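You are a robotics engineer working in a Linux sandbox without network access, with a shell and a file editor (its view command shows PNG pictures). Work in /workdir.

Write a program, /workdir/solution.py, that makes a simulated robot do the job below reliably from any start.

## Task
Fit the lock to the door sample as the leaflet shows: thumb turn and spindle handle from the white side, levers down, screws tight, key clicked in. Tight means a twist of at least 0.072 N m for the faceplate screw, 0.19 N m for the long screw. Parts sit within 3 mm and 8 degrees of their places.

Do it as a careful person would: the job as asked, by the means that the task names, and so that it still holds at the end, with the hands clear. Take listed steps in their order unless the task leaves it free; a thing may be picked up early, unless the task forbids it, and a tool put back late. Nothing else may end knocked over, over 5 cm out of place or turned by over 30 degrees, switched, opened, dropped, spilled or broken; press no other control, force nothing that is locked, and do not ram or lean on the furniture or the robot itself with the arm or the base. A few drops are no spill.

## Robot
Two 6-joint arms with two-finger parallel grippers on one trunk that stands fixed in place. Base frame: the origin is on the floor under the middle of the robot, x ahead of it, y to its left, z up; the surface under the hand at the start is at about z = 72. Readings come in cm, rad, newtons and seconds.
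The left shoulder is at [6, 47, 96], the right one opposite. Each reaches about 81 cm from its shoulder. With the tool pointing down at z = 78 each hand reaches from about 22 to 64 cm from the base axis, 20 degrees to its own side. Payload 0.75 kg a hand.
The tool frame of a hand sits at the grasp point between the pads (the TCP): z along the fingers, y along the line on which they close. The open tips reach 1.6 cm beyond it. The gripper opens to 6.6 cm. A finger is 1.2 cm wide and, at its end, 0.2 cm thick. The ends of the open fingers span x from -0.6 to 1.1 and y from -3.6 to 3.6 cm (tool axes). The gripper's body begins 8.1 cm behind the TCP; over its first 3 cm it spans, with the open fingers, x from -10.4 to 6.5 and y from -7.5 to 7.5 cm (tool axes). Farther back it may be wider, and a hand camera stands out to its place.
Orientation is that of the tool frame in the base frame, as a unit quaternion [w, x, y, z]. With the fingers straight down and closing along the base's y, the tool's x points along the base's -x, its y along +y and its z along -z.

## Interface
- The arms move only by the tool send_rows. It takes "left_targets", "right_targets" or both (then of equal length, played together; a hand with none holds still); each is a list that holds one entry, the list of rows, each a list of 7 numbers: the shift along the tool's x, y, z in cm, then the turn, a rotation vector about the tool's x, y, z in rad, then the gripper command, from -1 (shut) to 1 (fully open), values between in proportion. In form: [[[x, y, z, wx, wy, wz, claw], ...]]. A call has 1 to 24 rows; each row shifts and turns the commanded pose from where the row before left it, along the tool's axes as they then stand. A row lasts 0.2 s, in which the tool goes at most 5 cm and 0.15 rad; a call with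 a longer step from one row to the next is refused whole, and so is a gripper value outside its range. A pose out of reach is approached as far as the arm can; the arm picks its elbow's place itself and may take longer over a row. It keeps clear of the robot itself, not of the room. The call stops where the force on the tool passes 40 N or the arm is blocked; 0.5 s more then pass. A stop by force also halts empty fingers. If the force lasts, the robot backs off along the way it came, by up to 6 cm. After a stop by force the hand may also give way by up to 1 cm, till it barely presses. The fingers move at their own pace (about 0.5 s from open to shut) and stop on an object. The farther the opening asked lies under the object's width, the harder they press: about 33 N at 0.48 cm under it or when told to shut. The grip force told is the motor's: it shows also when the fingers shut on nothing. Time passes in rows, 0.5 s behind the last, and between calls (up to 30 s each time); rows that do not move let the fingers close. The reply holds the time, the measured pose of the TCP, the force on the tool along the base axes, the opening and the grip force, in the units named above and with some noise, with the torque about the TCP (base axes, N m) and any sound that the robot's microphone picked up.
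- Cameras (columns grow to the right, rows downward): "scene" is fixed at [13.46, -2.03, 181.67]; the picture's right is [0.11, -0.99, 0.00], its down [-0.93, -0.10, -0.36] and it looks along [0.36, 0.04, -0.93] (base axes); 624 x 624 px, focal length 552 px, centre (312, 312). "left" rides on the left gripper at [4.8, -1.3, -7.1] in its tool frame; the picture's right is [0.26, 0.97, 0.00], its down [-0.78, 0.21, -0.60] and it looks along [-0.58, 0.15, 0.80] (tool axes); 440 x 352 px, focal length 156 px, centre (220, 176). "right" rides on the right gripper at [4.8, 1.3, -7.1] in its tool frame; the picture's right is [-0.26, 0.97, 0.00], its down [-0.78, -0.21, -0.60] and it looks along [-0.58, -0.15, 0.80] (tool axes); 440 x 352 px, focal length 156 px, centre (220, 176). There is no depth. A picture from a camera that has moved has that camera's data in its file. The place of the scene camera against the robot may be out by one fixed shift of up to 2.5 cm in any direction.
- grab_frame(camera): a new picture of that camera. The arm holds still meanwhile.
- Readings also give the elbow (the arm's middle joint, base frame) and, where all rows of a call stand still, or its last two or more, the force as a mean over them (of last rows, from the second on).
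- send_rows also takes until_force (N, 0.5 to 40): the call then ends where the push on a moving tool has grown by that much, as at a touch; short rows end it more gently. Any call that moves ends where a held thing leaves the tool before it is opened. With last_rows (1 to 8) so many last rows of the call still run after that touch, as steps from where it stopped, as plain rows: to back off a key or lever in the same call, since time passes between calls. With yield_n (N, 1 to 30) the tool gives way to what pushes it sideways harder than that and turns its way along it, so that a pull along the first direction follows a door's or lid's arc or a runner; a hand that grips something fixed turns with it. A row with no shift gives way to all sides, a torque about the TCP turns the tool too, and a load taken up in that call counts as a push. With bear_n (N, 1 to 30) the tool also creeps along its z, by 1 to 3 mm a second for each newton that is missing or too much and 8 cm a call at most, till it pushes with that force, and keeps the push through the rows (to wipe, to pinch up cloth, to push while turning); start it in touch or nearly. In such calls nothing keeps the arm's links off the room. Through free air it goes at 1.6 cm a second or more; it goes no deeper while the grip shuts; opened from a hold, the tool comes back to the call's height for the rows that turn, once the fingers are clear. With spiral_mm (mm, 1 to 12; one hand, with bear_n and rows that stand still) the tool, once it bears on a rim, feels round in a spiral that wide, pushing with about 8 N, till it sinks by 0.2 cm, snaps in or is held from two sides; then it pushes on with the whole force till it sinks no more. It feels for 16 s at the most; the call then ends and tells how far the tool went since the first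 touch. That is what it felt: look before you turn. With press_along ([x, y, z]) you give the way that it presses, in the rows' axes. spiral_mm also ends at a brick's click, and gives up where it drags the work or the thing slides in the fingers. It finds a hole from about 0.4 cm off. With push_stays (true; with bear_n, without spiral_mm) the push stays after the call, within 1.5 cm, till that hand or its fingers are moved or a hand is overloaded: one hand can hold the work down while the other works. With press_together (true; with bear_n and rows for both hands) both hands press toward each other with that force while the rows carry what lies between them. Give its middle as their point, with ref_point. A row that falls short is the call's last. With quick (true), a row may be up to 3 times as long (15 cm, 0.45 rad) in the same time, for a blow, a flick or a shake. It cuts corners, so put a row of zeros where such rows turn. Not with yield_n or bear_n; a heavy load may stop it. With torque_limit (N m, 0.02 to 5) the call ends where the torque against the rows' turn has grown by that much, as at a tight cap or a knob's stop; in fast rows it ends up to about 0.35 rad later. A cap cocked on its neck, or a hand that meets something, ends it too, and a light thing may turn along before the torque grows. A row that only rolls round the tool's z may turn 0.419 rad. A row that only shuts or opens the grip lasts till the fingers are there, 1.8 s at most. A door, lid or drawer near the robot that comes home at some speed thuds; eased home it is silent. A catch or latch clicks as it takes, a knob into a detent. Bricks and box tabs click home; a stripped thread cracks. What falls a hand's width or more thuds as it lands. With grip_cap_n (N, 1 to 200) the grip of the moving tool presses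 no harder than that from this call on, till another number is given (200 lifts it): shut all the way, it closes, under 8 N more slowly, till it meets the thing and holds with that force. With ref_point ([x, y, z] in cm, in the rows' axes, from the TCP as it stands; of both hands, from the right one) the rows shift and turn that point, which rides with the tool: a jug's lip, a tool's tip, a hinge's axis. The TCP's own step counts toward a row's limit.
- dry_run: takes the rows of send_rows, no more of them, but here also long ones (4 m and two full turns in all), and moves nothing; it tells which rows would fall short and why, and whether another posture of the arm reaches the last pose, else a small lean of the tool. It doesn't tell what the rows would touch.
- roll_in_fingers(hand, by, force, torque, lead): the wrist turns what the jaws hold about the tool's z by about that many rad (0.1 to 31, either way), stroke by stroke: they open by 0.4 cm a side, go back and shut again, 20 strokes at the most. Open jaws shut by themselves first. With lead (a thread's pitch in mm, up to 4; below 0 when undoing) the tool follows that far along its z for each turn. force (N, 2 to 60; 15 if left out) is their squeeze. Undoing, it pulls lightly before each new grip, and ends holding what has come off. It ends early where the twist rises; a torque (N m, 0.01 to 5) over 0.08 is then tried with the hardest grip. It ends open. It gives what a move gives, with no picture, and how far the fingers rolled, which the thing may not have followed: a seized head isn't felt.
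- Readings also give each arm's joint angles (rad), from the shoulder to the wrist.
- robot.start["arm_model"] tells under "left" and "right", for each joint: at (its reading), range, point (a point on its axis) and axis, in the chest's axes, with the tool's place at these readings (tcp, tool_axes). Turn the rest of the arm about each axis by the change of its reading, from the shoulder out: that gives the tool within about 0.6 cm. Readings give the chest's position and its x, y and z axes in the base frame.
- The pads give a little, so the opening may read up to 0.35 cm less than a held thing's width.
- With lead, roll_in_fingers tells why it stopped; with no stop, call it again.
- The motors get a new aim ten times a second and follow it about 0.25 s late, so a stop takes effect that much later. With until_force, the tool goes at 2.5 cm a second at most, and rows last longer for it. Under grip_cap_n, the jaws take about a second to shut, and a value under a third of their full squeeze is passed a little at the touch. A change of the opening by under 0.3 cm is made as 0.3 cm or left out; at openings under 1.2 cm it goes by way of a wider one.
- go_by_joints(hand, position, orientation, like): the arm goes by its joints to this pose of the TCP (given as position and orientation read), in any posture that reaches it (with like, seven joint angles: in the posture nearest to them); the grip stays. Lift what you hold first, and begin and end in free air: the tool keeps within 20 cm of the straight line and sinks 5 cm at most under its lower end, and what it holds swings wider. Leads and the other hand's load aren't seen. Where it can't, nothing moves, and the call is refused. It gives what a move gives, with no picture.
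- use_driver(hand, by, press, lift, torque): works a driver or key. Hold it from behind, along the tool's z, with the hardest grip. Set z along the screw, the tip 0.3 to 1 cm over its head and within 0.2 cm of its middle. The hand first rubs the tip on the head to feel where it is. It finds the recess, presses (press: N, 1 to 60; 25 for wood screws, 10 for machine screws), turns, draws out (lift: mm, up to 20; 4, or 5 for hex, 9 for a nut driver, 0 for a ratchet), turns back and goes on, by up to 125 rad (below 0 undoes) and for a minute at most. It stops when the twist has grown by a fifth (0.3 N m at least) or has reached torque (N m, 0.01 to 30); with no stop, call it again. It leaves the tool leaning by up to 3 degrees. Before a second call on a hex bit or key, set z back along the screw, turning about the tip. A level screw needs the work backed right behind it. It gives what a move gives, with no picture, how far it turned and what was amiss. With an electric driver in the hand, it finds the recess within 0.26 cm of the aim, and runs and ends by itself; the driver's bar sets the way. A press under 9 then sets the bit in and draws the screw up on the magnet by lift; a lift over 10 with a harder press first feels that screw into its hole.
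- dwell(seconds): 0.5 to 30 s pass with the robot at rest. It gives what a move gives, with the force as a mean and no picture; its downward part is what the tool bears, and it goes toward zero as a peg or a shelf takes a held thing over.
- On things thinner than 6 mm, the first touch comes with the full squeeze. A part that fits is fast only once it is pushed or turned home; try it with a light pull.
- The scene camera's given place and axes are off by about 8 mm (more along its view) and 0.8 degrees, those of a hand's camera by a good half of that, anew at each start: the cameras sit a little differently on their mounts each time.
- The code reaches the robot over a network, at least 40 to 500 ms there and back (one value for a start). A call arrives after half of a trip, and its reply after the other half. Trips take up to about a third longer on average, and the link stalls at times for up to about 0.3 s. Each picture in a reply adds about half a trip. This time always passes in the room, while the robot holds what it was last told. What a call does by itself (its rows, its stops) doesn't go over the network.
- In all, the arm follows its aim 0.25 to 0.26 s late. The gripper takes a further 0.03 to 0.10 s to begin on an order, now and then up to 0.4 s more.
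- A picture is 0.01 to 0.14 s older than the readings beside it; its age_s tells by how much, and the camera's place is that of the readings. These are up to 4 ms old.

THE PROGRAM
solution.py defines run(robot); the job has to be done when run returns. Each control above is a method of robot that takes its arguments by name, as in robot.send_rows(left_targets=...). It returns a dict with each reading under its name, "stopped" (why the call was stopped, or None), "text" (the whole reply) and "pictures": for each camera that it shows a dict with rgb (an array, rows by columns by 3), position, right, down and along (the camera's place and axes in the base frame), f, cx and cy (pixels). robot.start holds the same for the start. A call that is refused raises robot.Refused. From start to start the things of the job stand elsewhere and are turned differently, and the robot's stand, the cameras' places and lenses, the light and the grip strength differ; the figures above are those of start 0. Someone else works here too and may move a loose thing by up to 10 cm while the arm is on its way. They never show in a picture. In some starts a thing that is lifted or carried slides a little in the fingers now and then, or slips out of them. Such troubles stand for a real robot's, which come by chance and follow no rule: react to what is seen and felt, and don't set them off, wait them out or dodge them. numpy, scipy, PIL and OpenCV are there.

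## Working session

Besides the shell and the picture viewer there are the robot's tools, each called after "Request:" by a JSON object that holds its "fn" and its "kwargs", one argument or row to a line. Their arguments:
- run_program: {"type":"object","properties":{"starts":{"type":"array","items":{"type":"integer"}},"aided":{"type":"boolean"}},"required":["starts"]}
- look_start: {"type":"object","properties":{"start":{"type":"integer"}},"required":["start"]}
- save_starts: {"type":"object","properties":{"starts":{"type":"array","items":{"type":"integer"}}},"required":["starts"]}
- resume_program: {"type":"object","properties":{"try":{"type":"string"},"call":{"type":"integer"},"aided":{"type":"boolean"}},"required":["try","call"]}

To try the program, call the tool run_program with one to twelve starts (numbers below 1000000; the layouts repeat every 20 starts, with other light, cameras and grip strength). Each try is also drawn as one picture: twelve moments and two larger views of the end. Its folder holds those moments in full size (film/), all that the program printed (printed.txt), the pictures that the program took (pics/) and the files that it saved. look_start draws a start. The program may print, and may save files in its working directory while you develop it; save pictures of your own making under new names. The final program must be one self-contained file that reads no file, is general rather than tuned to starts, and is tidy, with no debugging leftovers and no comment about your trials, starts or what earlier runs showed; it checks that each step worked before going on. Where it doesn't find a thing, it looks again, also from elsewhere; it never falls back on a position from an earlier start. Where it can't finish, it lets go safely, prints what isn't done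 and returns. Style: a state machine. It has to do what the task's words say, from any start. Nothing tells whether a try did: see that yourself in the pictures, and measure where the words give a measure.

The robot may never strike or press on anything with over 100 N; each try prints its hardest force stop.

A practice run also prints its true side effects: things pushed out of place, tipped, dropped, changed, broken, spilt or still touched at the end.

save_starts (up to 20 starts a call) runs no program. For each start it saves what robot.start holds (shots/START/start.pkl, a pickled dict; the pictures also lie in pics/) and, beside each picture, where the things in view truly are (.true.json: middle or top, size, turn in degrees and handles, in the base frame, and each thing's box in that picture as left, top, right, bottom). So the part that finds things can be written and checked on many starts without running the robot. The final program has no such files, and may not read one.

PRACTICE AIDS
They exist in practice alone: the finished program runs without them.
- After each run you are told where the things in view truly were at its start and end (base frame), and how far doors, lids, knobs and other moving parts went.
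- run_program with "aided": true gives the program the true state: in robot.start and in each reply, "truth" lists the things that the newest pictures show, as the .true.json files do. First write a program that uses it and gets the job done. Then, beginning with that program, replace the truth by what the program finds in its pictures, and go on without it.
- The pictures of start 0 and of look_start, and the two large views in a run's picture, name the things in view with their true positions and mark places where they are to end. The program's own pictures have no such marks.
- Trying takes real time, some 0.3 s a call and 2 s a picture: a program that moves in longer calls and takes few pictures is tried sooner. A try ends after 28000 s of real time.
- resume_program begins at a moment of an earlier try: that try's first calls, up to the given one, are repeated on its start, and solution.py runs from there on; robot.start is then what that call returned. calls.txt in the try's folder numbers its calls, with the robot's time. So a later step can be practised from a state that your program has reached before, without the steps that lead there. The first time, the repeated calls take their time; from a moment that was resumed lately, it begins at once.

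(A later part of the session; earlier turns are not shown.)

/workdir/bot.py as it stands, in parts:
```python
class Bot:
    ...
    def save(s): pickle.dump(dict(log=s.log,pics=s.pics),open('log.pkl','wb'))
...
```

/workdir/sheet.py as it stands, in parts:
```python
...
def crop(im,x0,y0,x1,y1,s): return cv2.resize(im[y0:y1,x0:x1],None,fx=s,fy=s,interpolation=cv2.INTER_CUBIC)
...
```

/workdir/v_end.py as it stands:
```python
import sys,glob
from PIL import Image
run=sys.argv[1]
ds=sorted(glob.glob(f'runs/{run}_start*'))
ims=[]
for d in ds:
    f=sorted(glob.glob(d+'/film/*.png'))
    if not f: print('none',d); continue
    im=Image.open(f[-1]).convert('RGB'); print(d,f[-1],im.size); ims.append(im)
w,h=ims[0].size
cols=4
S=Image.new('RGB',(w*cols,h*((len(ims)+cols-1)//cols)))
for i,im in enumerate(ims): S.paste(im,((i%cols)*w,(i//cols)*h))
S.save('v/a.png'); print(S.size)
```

View /workdir/v/a.png

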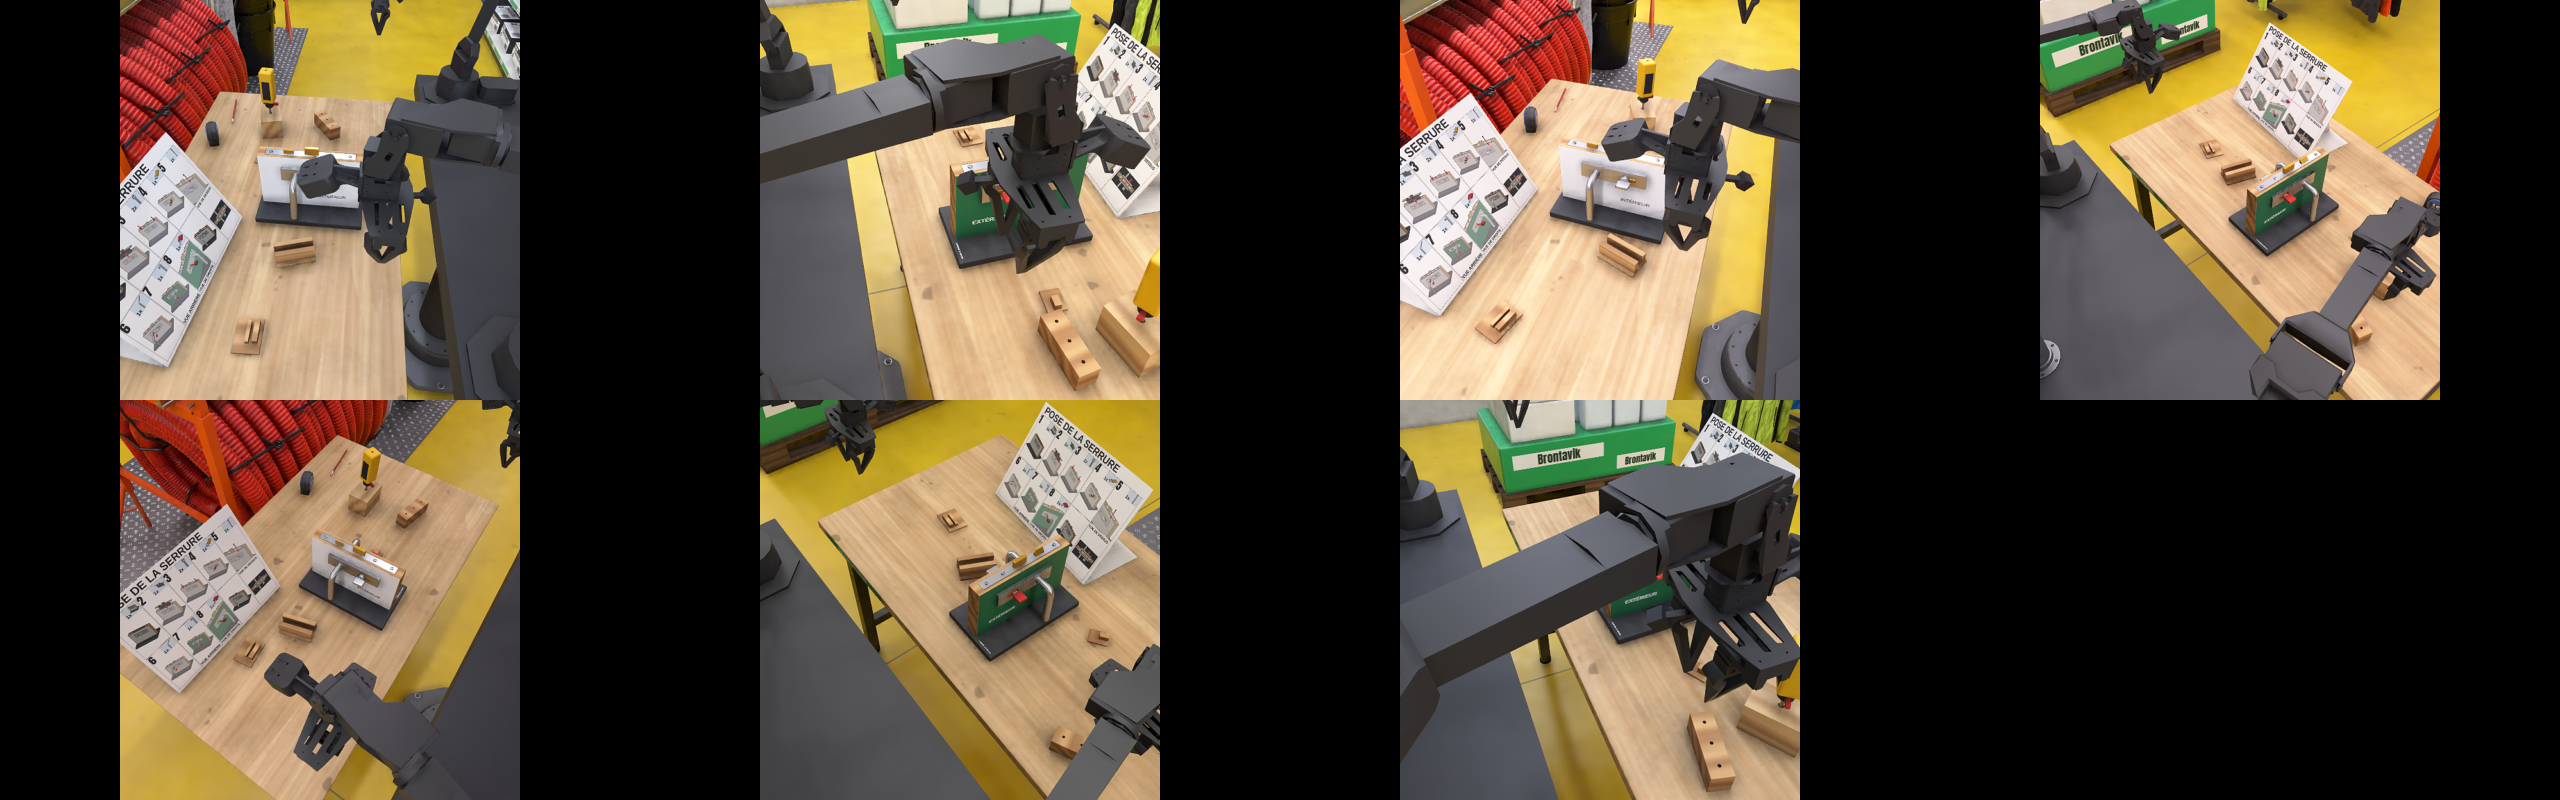

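```bash
cd /workdir && python3 -c "
from PIL import Image
im=Image.open('runs/129_start300/film/11_1304s.png').convert('RGB').crop((245,130,375,200)).resize((1300,700),Image.LANCZOS); im.save('v/b.png')"
```

```text
(no output)
```

View /workdir/v/b.png

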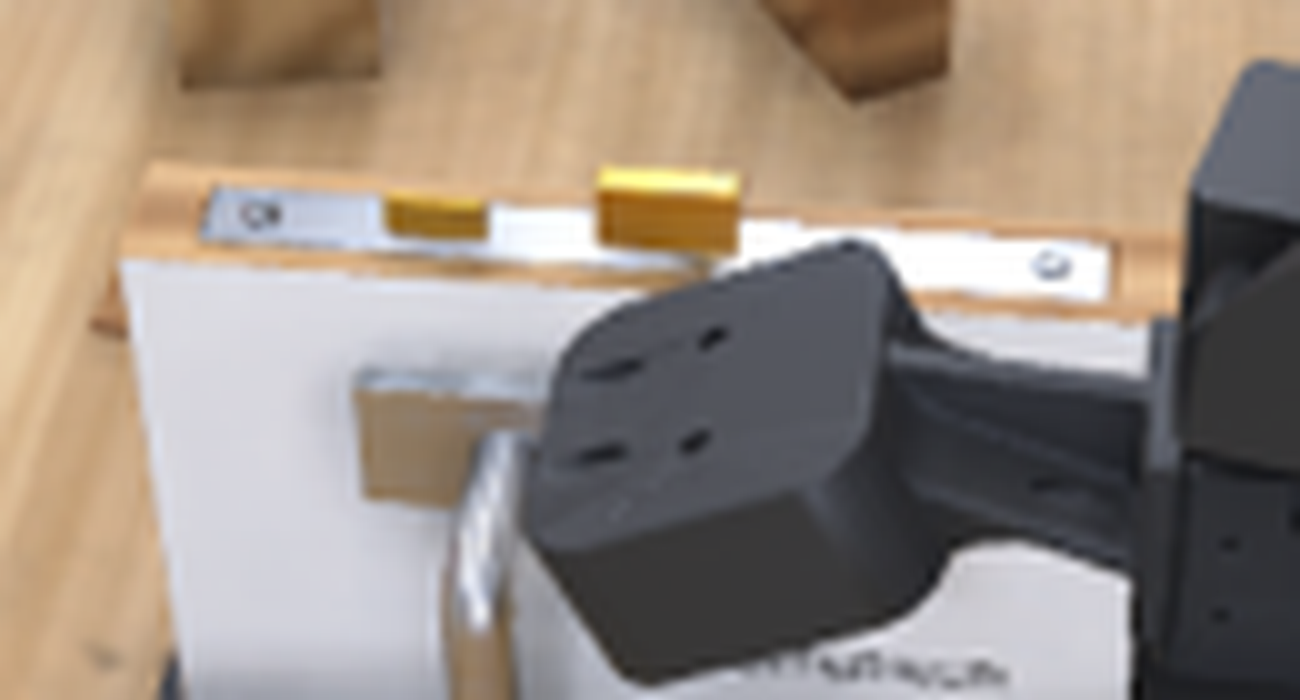

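Request:
{"fn": "run_program", "kwargs": {
  "starts": [303,304,306,307,309,310,311]
}}

```text
start 303: the program ran to its end; ended at 1604 s after 752 calls; force stops 0; side effects: none; picture: runs/130_start303/film.png
truly, at the start (base frame, cm): mortise lock middle [48.0, 19.2, 77.5], turned -95.0 degrees; lock cylinder middle [62.9, 37.3, 74.5], turned -163.0 degrees; spindle handle middle [48.1, 39.8, 72.9], turned 34.0 degrees; socket handle middle [43.3, -14.2, 72.9], turned -6.0 degrees; door key middle [59.9, -18.6, 74.4], turned -107.0 degrees; faceplate screw middle [44.6, -30.6, 76.8], turned -93.0 degrees; faceplate screw middle [44.4, -34.6, 76.8], turned -93.0 degrees; long screw middle [44.3, -38.6, 75.4], turned -93.0 degrees; lock holder middle [48.0, 19.2, 74.0], turned -95.0 degrees; door sample middle [57.0, 0.0, 81.2], turned -90.0 degrees
truly, at the end (base frame, cm): mortise lock middle [54.8, -0.1, 87.7], turned -91.0 degrees; lock cylinder middle [50.8, 1.6, 85.4], turned -93.0 degrees; spindle handle middle [58.3, 1.8, 80.5], turned -98.0 degrees; socket handle middle [58.2, -5.9, 80.5], turned 171.0 degrees; door key middle [51.3, -3.4, 85.5], turned -154.0 degrees; faceplate screw middle [44.7, 0.0, 89.7], turned 149.0 degrees; faceplate screw middle [64.9, -0.2, 89.7], turned 121.0 degrees; long screw middle [49.6, -0.1, 88.0], turned 169.0 degrees; electric cross screwdriver middle [58.6, -39.6, 87.9], turned -114.0 degrees; way bar (green end pushed in: it drives in; red: o middle [58.2, -39.4, 82.8], slid to 0.5 (shut -0.5, open 0.5); screw stand middle [44.5, -34.6, 74.2], turned -92.0 degrees; tool block middle [58.8, -39.5, 75.5], turned -96.0 degrees; lock holder middle [48.0, 19.2, 74.0], turned -95.0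 degrees
truly, parts that move: way bar (green end pushed in: it drives in; red: o slides from -5 (shut) to 5 (open) mm: 5 at the start, 5 to 5 on the way, 5 at the end; electric cross screwdriver shaft turns from 0 (shut) to 360 (open) degrees: -0 at the start, -6876.7 to -0 on the way, -6876.7 at the end
The lock is fitted.

start 304: the program ran to its end; ended at 2446 s after 1249 calls; force stops 4, the hardest at 40 N; side effects: none; picture: runs/130_start304/film.png
truly, at the start (base frame, cm): mortise lock middle [48.1, 12.3, 77.5], turned -116.0 degrees; lock cylinder middle [65.7, 34.1, 74.5], turned -122.0 degrees; spindle handle middle [50.6, 36.4, 72.9], turned 19.0 degrees; socket handle middle [49.7, -21.6, 72.9], turned 27.0 degrees; door key middle [67.1, -17.9, 74.4], turned -87.0 degrees; faceplate screw middle [44.6, -31.4, 76.8], turned -88.0 degrees; faceplate screw middle [44.7, -35.4, 76.8], turned -88.0 degrees; long screw middle [44.8, -39.4, 75.4], turned -88.0 degrees; lock holder middle [48.1, 12.3, 74.0], turned -116.0 degrees; door sample middle [57.0, -5.0, 81.2], turned -90.0 degrees; cylinder rest middle [66.7, 33.5, 73.0], turned -55.0 degrees; screw stand middle [44.7, -35.4, 74.2], turned -88.0 degrees
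truly, at the end (base frame, cm): mortise lock middle [55.1, -4.7, 87.7], turned -90.0 degrees; lock cylinder middle [51.2, -3.2, 85.4], turned -92.0 degrees; spindle handle middle [58.7, -2.8, 80.5], turned -84.0 degrees; socket handle middle [58.5, -10.4, 80.5], turned -178.0 degrees; door key middle [64.3, -17.7, 72.5], turned -27.0 degrees; faceplate screw middle [45.1, -4.7, 89.7], turned -72.0 degrees; faceplate screw middle [65.3, -4.7, 89.7], turned 131.0 degrees; long screw middle [49.9, -4.7, 88.0], turned 171.0 degrees; screw stand middle [44.7, -35.4, 74.2], turned -88.0 degrees; electric cross screwdriver middle [71.1, -30.9, 87.9], turned -96.0 degrees
truly, parts that move: way bar (green end pushed in: it drives in; red: o slides from -5 (shut) to 5 (open) mm: 5 at the start, 5 to 5 on the way, 5 at the end; electric cross screwdriver shaft turns from 0 (shut) to 360 (open) degrees: -0 at the start, -6983.4 to -0 on the way, -6983.4 at the end
Could not snap the socket handle on: the socket handle does not go home
Could not snap the socket handle on: stopped in row 2 (left hand): the force on the tool passed its limit at 40 N (the readings are from after the stop); the commanded pose is now the measured one
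Could not snap the socket handle on: the socket handle does not go home
Could not snap the socket handle on: the socket handle does not go home
Could not snap the socket handle on: the socket handle does not go home
Could not click the key in: the fingers missed the key
Could not click the key in: the key is not where it was
Could not click the key in: the key is not where it was
Could not click the key in: the key is not where it was
Could not click the key in: the key is not where it was
Could not click the key in: the key is not where it was
Could not click the key in: the right arm cannot reach that far
Not done: click the key in; slide the door sample back; take the hands clear

start 306: the program ran to its end; ended at 1496 s after 871 calls; force stops 0; side effects: none; picture: runs/130_start306/film.png
truly, at the start (base frame, cm): mortise lock middle [58.0, 28.2, 77.5], turned -99.0 degrees; lock cylinder middle [62.0, 42.2, 74.5], turned -146.0 degrees; spindle handle middle [37.9, 49.0, 72.9], turned 7.0 degrees; socket handle middle [40.4, -8.7, 72.9], turned 0.0 degrees; door key middle [54.3, -10.3, 74.4], turned -63.0 degrees; door sample middle [52.0, 10.0, 81.2], turned -90.0 degrees; screw stand middle [45.0, -23.5, 74.2], turned -76.0 degrees; key rest middle [54.4, -10.4, 73.0], turned -63.0 degrees; electric cross screwdriver middle [55.9, -29.0, 87.9], turned -126.0 degrees; way bar (green end pushed in: it drives in; red: o middle [55.5, -28.7, 82.8], slid to 0.5 (shut -0.5, open 0.5); tool block middle [56.0, -29.0, 75.5], turned -126.0 degrees; lock holder middle [58.0, 28.2, 74.0], turned -99.0 degrees
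truly, at the end (base frame, cm): mortise lock middle [50.0, 10.2, 87.7], turned -91.0 degrees; lock cylinder middle [46.1, 11.9, 85.4], turned -93.0 degrees; spindle handle middle [53.6, 12.0, 80.5], turned -80.0 degrees; socket handle middle [53.4, 4.4, 80.5], turned 176.0 degrees; faceplate screw middle [39.9, 10.4, 89.7], turned -118.0 degrees; long screw middle [44.8, 10.3, 88.0], turned 25.0 degrees; electric cross screwdriver middle [55.8, -28.9, 87.9], turned -109.0 degrees; way bar (green end pushed in: it drives in; red: o middle [55.5, -28.7, 82.8], slid to 0.5 (shut -0.5, open 0.5); screw stand middle [45.0, -23.5, 74.2], turned -76.0 degrees; tool block middle [56.2, -28.8, 75.5], turned -127.0 degrees; lock holder middle [57.9, 28.3, 74.0], turned -99.0 degrees; door sample middle [50.0, 10.2, 81.2], turned -91.0 degrees
truly, parts that move: way bar (green end pushed in: it drives in; red: o slides from -5 (shut) to 5 (open) mm: 5 at the start, 5 to 5 on the way, 5 at the end; electric cross screwdriver shaft turns from 0 (shut) to 360 (open) degrees: -0 at the start, -8551 to -0 on the way, -8550.9 at the end
Could not snap the socket handle on: the socket handle does not go home
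Could not snap the socket handle on: the socket handle has not stayed home
The lock is fitted.

start 307: the program ran to its end; ended at 1259 s after 747 calls; force stops 0; side effects: none; picture: runs/130_start307/film.png
truly, at the start (base frame, cm): mortise lock middle [54.2, 16.2, 77.5], turned -78.0 degrees; lock cylinder middle [57.5, 32.1, 74.5], turned -174.0 degrees; spindle handle middle [44.7, 33.9, 72.9], turned -8.0 degrees; socket handle middle [40.8, -21.8, 72.9], turned 27.0 degrees; door key middle [62.3, -28.9, 74.4], turned -91.0 degrees; lock holder middle [54.2, 16.2, 74.0], turned -78.0 degrees; door sample middle [57.0, -5.0, 81.2], turned -90.0 degrees; cylinder rest middle [57.6, 31.0, 73.0], turned -107.0 degrees; screw stand middle [44.4, -35.0, 74.2], turned -94.0 degrees
truly, at the end (base frame, cm): mortise lock middle [55.1, -5.2, 87.7], turned -90.0 degrees; lock cylinder middle [51.1, -3.6, 85.4], turned -91.0 degrees; spindle handle middle [58.6, -3.2, 80.5], turned -89.0 degrees; socket handle middle [58.6, -10.9, 80.6], turned -100.0 degrees; door key middle [51.6, -8.4, 85.5], turned -34.0 degrees; faceplate screw middle [45.0, -5.3, 89.7], turned 170.0 degrees; faceplate screw middle [65.2, -5.1, 89.7], turned 130.0 degrees; long screw middle [49.9, -5.2, 88.0], turned 168.0 degrees; screw stand middle [44.5, -35.1, 74.2], turned -93.0 degrees; electric cross screwdriver middle [71.2, -36.0, 87.9], turned -100.0 degrees; cylinder rest middle [57.6, 31.0, 73.0], turned -107.0 degrees; way bar (green end pushed in: it drives in; red: o middle [70.8, -36.0, 82.8], slid to 0.5 (shut -0.5, open 0.5)
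truly, parts that move: way bar (green end pushed in: it drives in; red: o slides from -5 (shut) to 5 (open) mm: 5 at the start, 5 to 5 on the way, 5 at the end; electric cross screwdriver shaft turns from 0 (shut) to 360 (open) degrees: -0 at the start, -6768.4 to -0 on the way, -6768.4 at the end
The lock is fitted.

start 309: the program ran to its end; ended at 1608 s after 742 calls; force stops 0; side effects: none; picture: runs/130_start309/film.png
truly, at the start (base frame, cm): mortise lock middle [53.4, 19.5, 77.5], turned -100.0 degrees; lock cylinder middle [57.4, 38.4, 74.5], turned -123.0 degrees; spindle handle middle [40.6, 34.6, 72.9], turned -32.0 degrees; socket handle middle [44.9, -19.2, 72.9], turned 33.0 degrees; door key middle [59.3, -14.9, 74.4], turned -119.0 degrees; faceplate screw middle [48.2, -33.7, 76.8], turned -104.0 degrees; faceplate screw middle [47.3, -37.6, 76.8], turned -104.0 degrees; long screw middle [46.3, -41.5, 75.4], turned -104.0 degrees; door sample middle [52.0, 0.0, 81.2], turned -90.0 degrees; screw stand middle [47.3, -37.6, 74.2], turned -104.0 degrees; electric cross screwdriver middle [65.7, -34.1, 87.9], turned -88.0 degrees; key rest middle [59.2, -15.0, 73.0], turned -119.0 degrees; lock holder middle [53.4, 19.5, 74.0], turned -100.0 degrees; way bar (green end pushed in: it drives in; red: o middle [65.2, -34.1, 82.8], slid to 0.5 (shut -0.5, open 0.5)
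truly, at the end (base frame, cm): mortise lock middle [50.0, -0.1, 87.7], turned -90.0 degrees; lock cylinder middle [46.0, 1.5, 85.4], turned -92.0 degrees; spindle handle middle [53.5, 1.9, 80.5], turned -90.0 degrees; socket handle middle [53.6, -5.8, 80.5], turned -81.0 degrees; door key middle [46.4, -3.3, 85.5], turned -169.0 degrees; faceplate screw middle [39.9, -0.1, 89.7], turned 171.0 degrees; long screw middle [44.8, -0.1, 88.0], turned 169.0 degrees; screw stand middle [47.3, -37.6, 74.2], turned -103.0 degrees; electric cross screwdriver middle [65.5, -33.9, 87.9], turned -107.0 degrees; way bar (green end pushed in: it drives in; red: o middle [65.1, -33.8, 82.8], slid to 0.5 (shut -0.5, open 0.5); cylinder rest middle [58.3, 37.8, 73.0], turned -56.0 degrees; lock holder middle [53.4, 19.5, 74.0], turned -100.0 degrees
truly, parts that move: way bar (green end pushed in: it drives in; red: o slides from -5 (shut) to 5 (open) mm: 5 at the start, 5 to 5 on the way, 5 at the end; electric cross screwdriver shaft turns from 0 (shut) to 360 (open) degrees: -0 at the start, -6797.7 to -0 on the way, -6797.6 at the end
Could not snap the socket handle on: the socket handle is not where it was
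The lock is fitted.

start 310: the program ran to its end; ended at 1660 s after 821 calls; force stops 0; side effects: none; picture: runs/130_start310/film.png
truly, at the start (base frame, cm): mortise lock middle [62.8, 24.8, 77.5], turned -68.0 degrees; lock cylinder middle [61.4, 44.5, 74.5], turned -145.0 degrees; spindle handle middle [48.2, 42.7, 72.9], turned 23.0 degrees; socket handle middle [39.9, -11.5, 72.9], turned 16.0 degrees; door key middle [53.3, -18.4, 74.4], turned -99.0 degrees; faceplate screw middle [41.5, -28.9, 76.8], turned -51.0 degrees; faceplate screw middle [44.0, -32.1, 76.8], turned -51.0 degrees; long screw middle [46.5, -35.2, 75.4], turned -51.0 degrees; electric cross screwdriver middle [56.2, -29.6, 87.9], turned -74.0 degrees; way bar (green end pushed in: it drives in; red: o middle [55.8, -29.8, 82.8], slid to 0.5 (shut -0.5, open 0.5); screw stand middle [44.0, -32.1, 74.2], turned -51.0 degrees; key rest middle [53.2, -18.6, 73.0], turned -99.0 degrees; door sample middle [57.0, 5.0, 81.2], turned -90.0 degrees; tool block middle [56.3, -29.6, 75.5], turned -74.0 degrees
truly, at the end (base frame, cm): mortise lock middle [55.2, 5.1, 87.7], turned -90.0 degrees; lock cylinder middle [51.2, 6.7, 85.4], turned -92.0 degrees; spindle handle middle [58.7, 6.9, 80.5], turned 89.0 degrees; socket handle middle [58.6, -0.7, 80.5], turned 175.0 degrees; door key middle [51.7, 1.9, 85.5], turned -156.0 degrees; faceplate screw middle [45.1, 5.1, 89.7], turned -111.0 degrees; faceplate screw middle [65.3, 5.0, 89.7], turned -106.0 degrees; long screw middle [50.0, 5.1, 88.0], turned -90.0 degrees; electric cross screwdriver middle [56.5, -29.7, 87.9], turned -91.0 degrees; way bar (green end pushed in: it drives in; red: o middle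 [56.0, -29.6, 82.9], slid to 0.5 (shut -0.5, open 0.5); screw stand middle [44.1, -32.0, 74.2], turned -51.0 degrees; tool block middle [56.4, -29.6, 75.5], turned -74.0 degrees
truly, parts that move: way bar (green end pushed in: it drives in; red: o slides from -5 (shut) to 5 (open) mm: 5 at the start, 5 to 5 on the way, 5 at the end; electric cross screwdriver shaft turns from 0 (shut) to 360 (open) degrees: -0 at the start, -6946.3 to -0 on the way, -6946.3 at the end
The lock is fitted.

start 311: the program ran to its end; ended at 1575 s after 833 calls; force stops 0; side effects: none; picture: runs/130_start311/film.png
truly, at the start (base frame, cm): mortise lock middle [42.3, 16.6, 77.5], turned -102.0 degrees; lock cylinder middle [54.2, 43.0, 74.5], turned -178.0 degrees; spindle handle middle [41.7, 34.7, 72.9], turned 2.0 degrees; socket handle middle [47.4, -21.6, 72.9], turned 7.0 degrees; door key middle [67.6, -18.3, 74.4], turned -93.0 degrees; lock holder middle [42.3, 16.6, 74.0], turned -102.0 degrees; door sample middle [52.0, 0.0, 81.2], turned -90.0 degrees; screw stand middle [46.3, -38.6, 74.2], turned -95.0 degrees; electric cross screwdriver middle [67.1, -33.2, 87.9], turned -109.0 degrees
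truly, at the end (base frame, cm): mortise lock middle [50.6, -1.5, 87.7], turned -90.0 degrees; lock cylinder middle [46.6, 0.2, 85.4], turned -92.0 degrees; spindle handle middle [54.2, 0.4, 80.5], turned -83.0 degrees; socket handle middle [54.0, -7.3, 80.5], turned -178.0 degrees; door key middle [47.1, -4.7, 85.5], turned -158.0 degrees; faceplate screw middle [40.5, -1.4, 89.7], turned -173.0 degrees; faceplate screw middle [60.7, -1.5, 89.7], turned 112.0 degrees; long screw middle [45.4, -1.5, 88.0], turned 169.0 degrees; screw stand middle [46.3, -38.6, 74.2], turned -95.0 degrees; electric cross screwdriver middle [67.5, -33.3, 87.9], turned -109.0 degrees; cylinder rest middle [54.2, 42.0, 73.0], turned -111.0 degrees; lock holder middle [42.4, 17.4, 74.0], turned -105.0 degrees; way bar (green end pushed in: it drives in; red: o middle [67.2, -33.1, 82.8], slid to 0.5 (shut -0.5, open 0.5)
truly, parts that move: way bar (green end pushed in: it drives in; red: o slides from -5 (shut) to 5 (open) mm: 5 at the start, 5 to 5 on the way, 5 at the end; electric cross screwdriver shaft turns from 0 (shut) to 360 (open) degrees: -0 at the start, -6856.2 to -0 on the way, -6856.2 at the end
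Could not put the spindle handle in from the white side: the spindle handle is not where it was
Could not put the spindle handle in from the white side: the spindle handle is not where it was
Could not recover from trouble: stopped in row 8 (right hand): the held thing left the tool; the commanded pose is now the measured one
The lock is fitted.
```

```bash
cd /workdir && python3 v_end.py 130 && ls runs/130_start304/pics | wc -l && ls runs/130_start304/pics | tail -80 | tr '\n' ' ' && wc -l src/*
```

```text
runs/130_start303 runs/130_start303/film/11_1604s.png (640, 400)
runs/130_start304 runs/130_start304/film/11_2446s.png (640, 400)
runs/130_start306 runs/130_start306/film/11_1496s.png (640, 400)
runs/130_start307 runs/130_start307/film/11_1259s.png (640, 400)
runs/130_start309 runs/130_start309/film/11_1608s.png (640, 400)
runs/130_start310 runs/130_start310/film/11_1660s.png (640, 400)
runs/130_start311 runs/130_start311/film/11_1575s.png (640, 400)
(2560, 800)
572
798_left.json 798_left.png 800_left.json 800_left.png 845_right.json 845_right.png 860_right.json 860_right.png 861_left.json 861_left.png 871_left.json 871_left.png 875_right.json 875_right.png 879_left.json 879_left.png 881_left.json 881_left.png 883_left.json 883_left.png 885_left.json 885_left.png 887_left.json 887_left.png 891_right.json 891_right.png 893_right.json 893_right.png 895_right.json 895_right.png 897_right.json 897_right.png 899_right.json 899_right.png 902_right.json 902_right.png 906_right.json 906_right.png 908_right.json 908_right.png 914_right.json 914_right.png 921_left.json 921_left.png 922_right.json 922_right.png 924_left.json 924_left.png 925_right.json 925_right.png 931_left.json 931_left.png 932_right.json 932_right.png 939_right.json 939_right.png 940_left.json 940_left.png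 942_right.json 942_right.png 943_left.json 943_left.png 948_right.json 948_right.png 949_left.json 949_left.png 955_right.json 955_right.png 956_left.json 956_left.png 959_right.json 959_right.png 960_left.json 960_left.png 967_left.json 967_left.png 969_left.json 969_left.png 996_right.json 996_right.png    111 src/10_geometry.py
   165 src/20_shape.py
   240 src/30_models.py
   249 src/40_vision.py
   117 src/45_search.py
   140 src/50_scene.py
    88 src/55_kinematics.py
   423 src/58_arm.py
   214 src/60_grasps.py
   253 src/70_bench.py
   181 src/75_hands.py
   164 src/78_fitting.py
   303 src/80_steps.py
    83 src/90_machine.py
  2731 total
```

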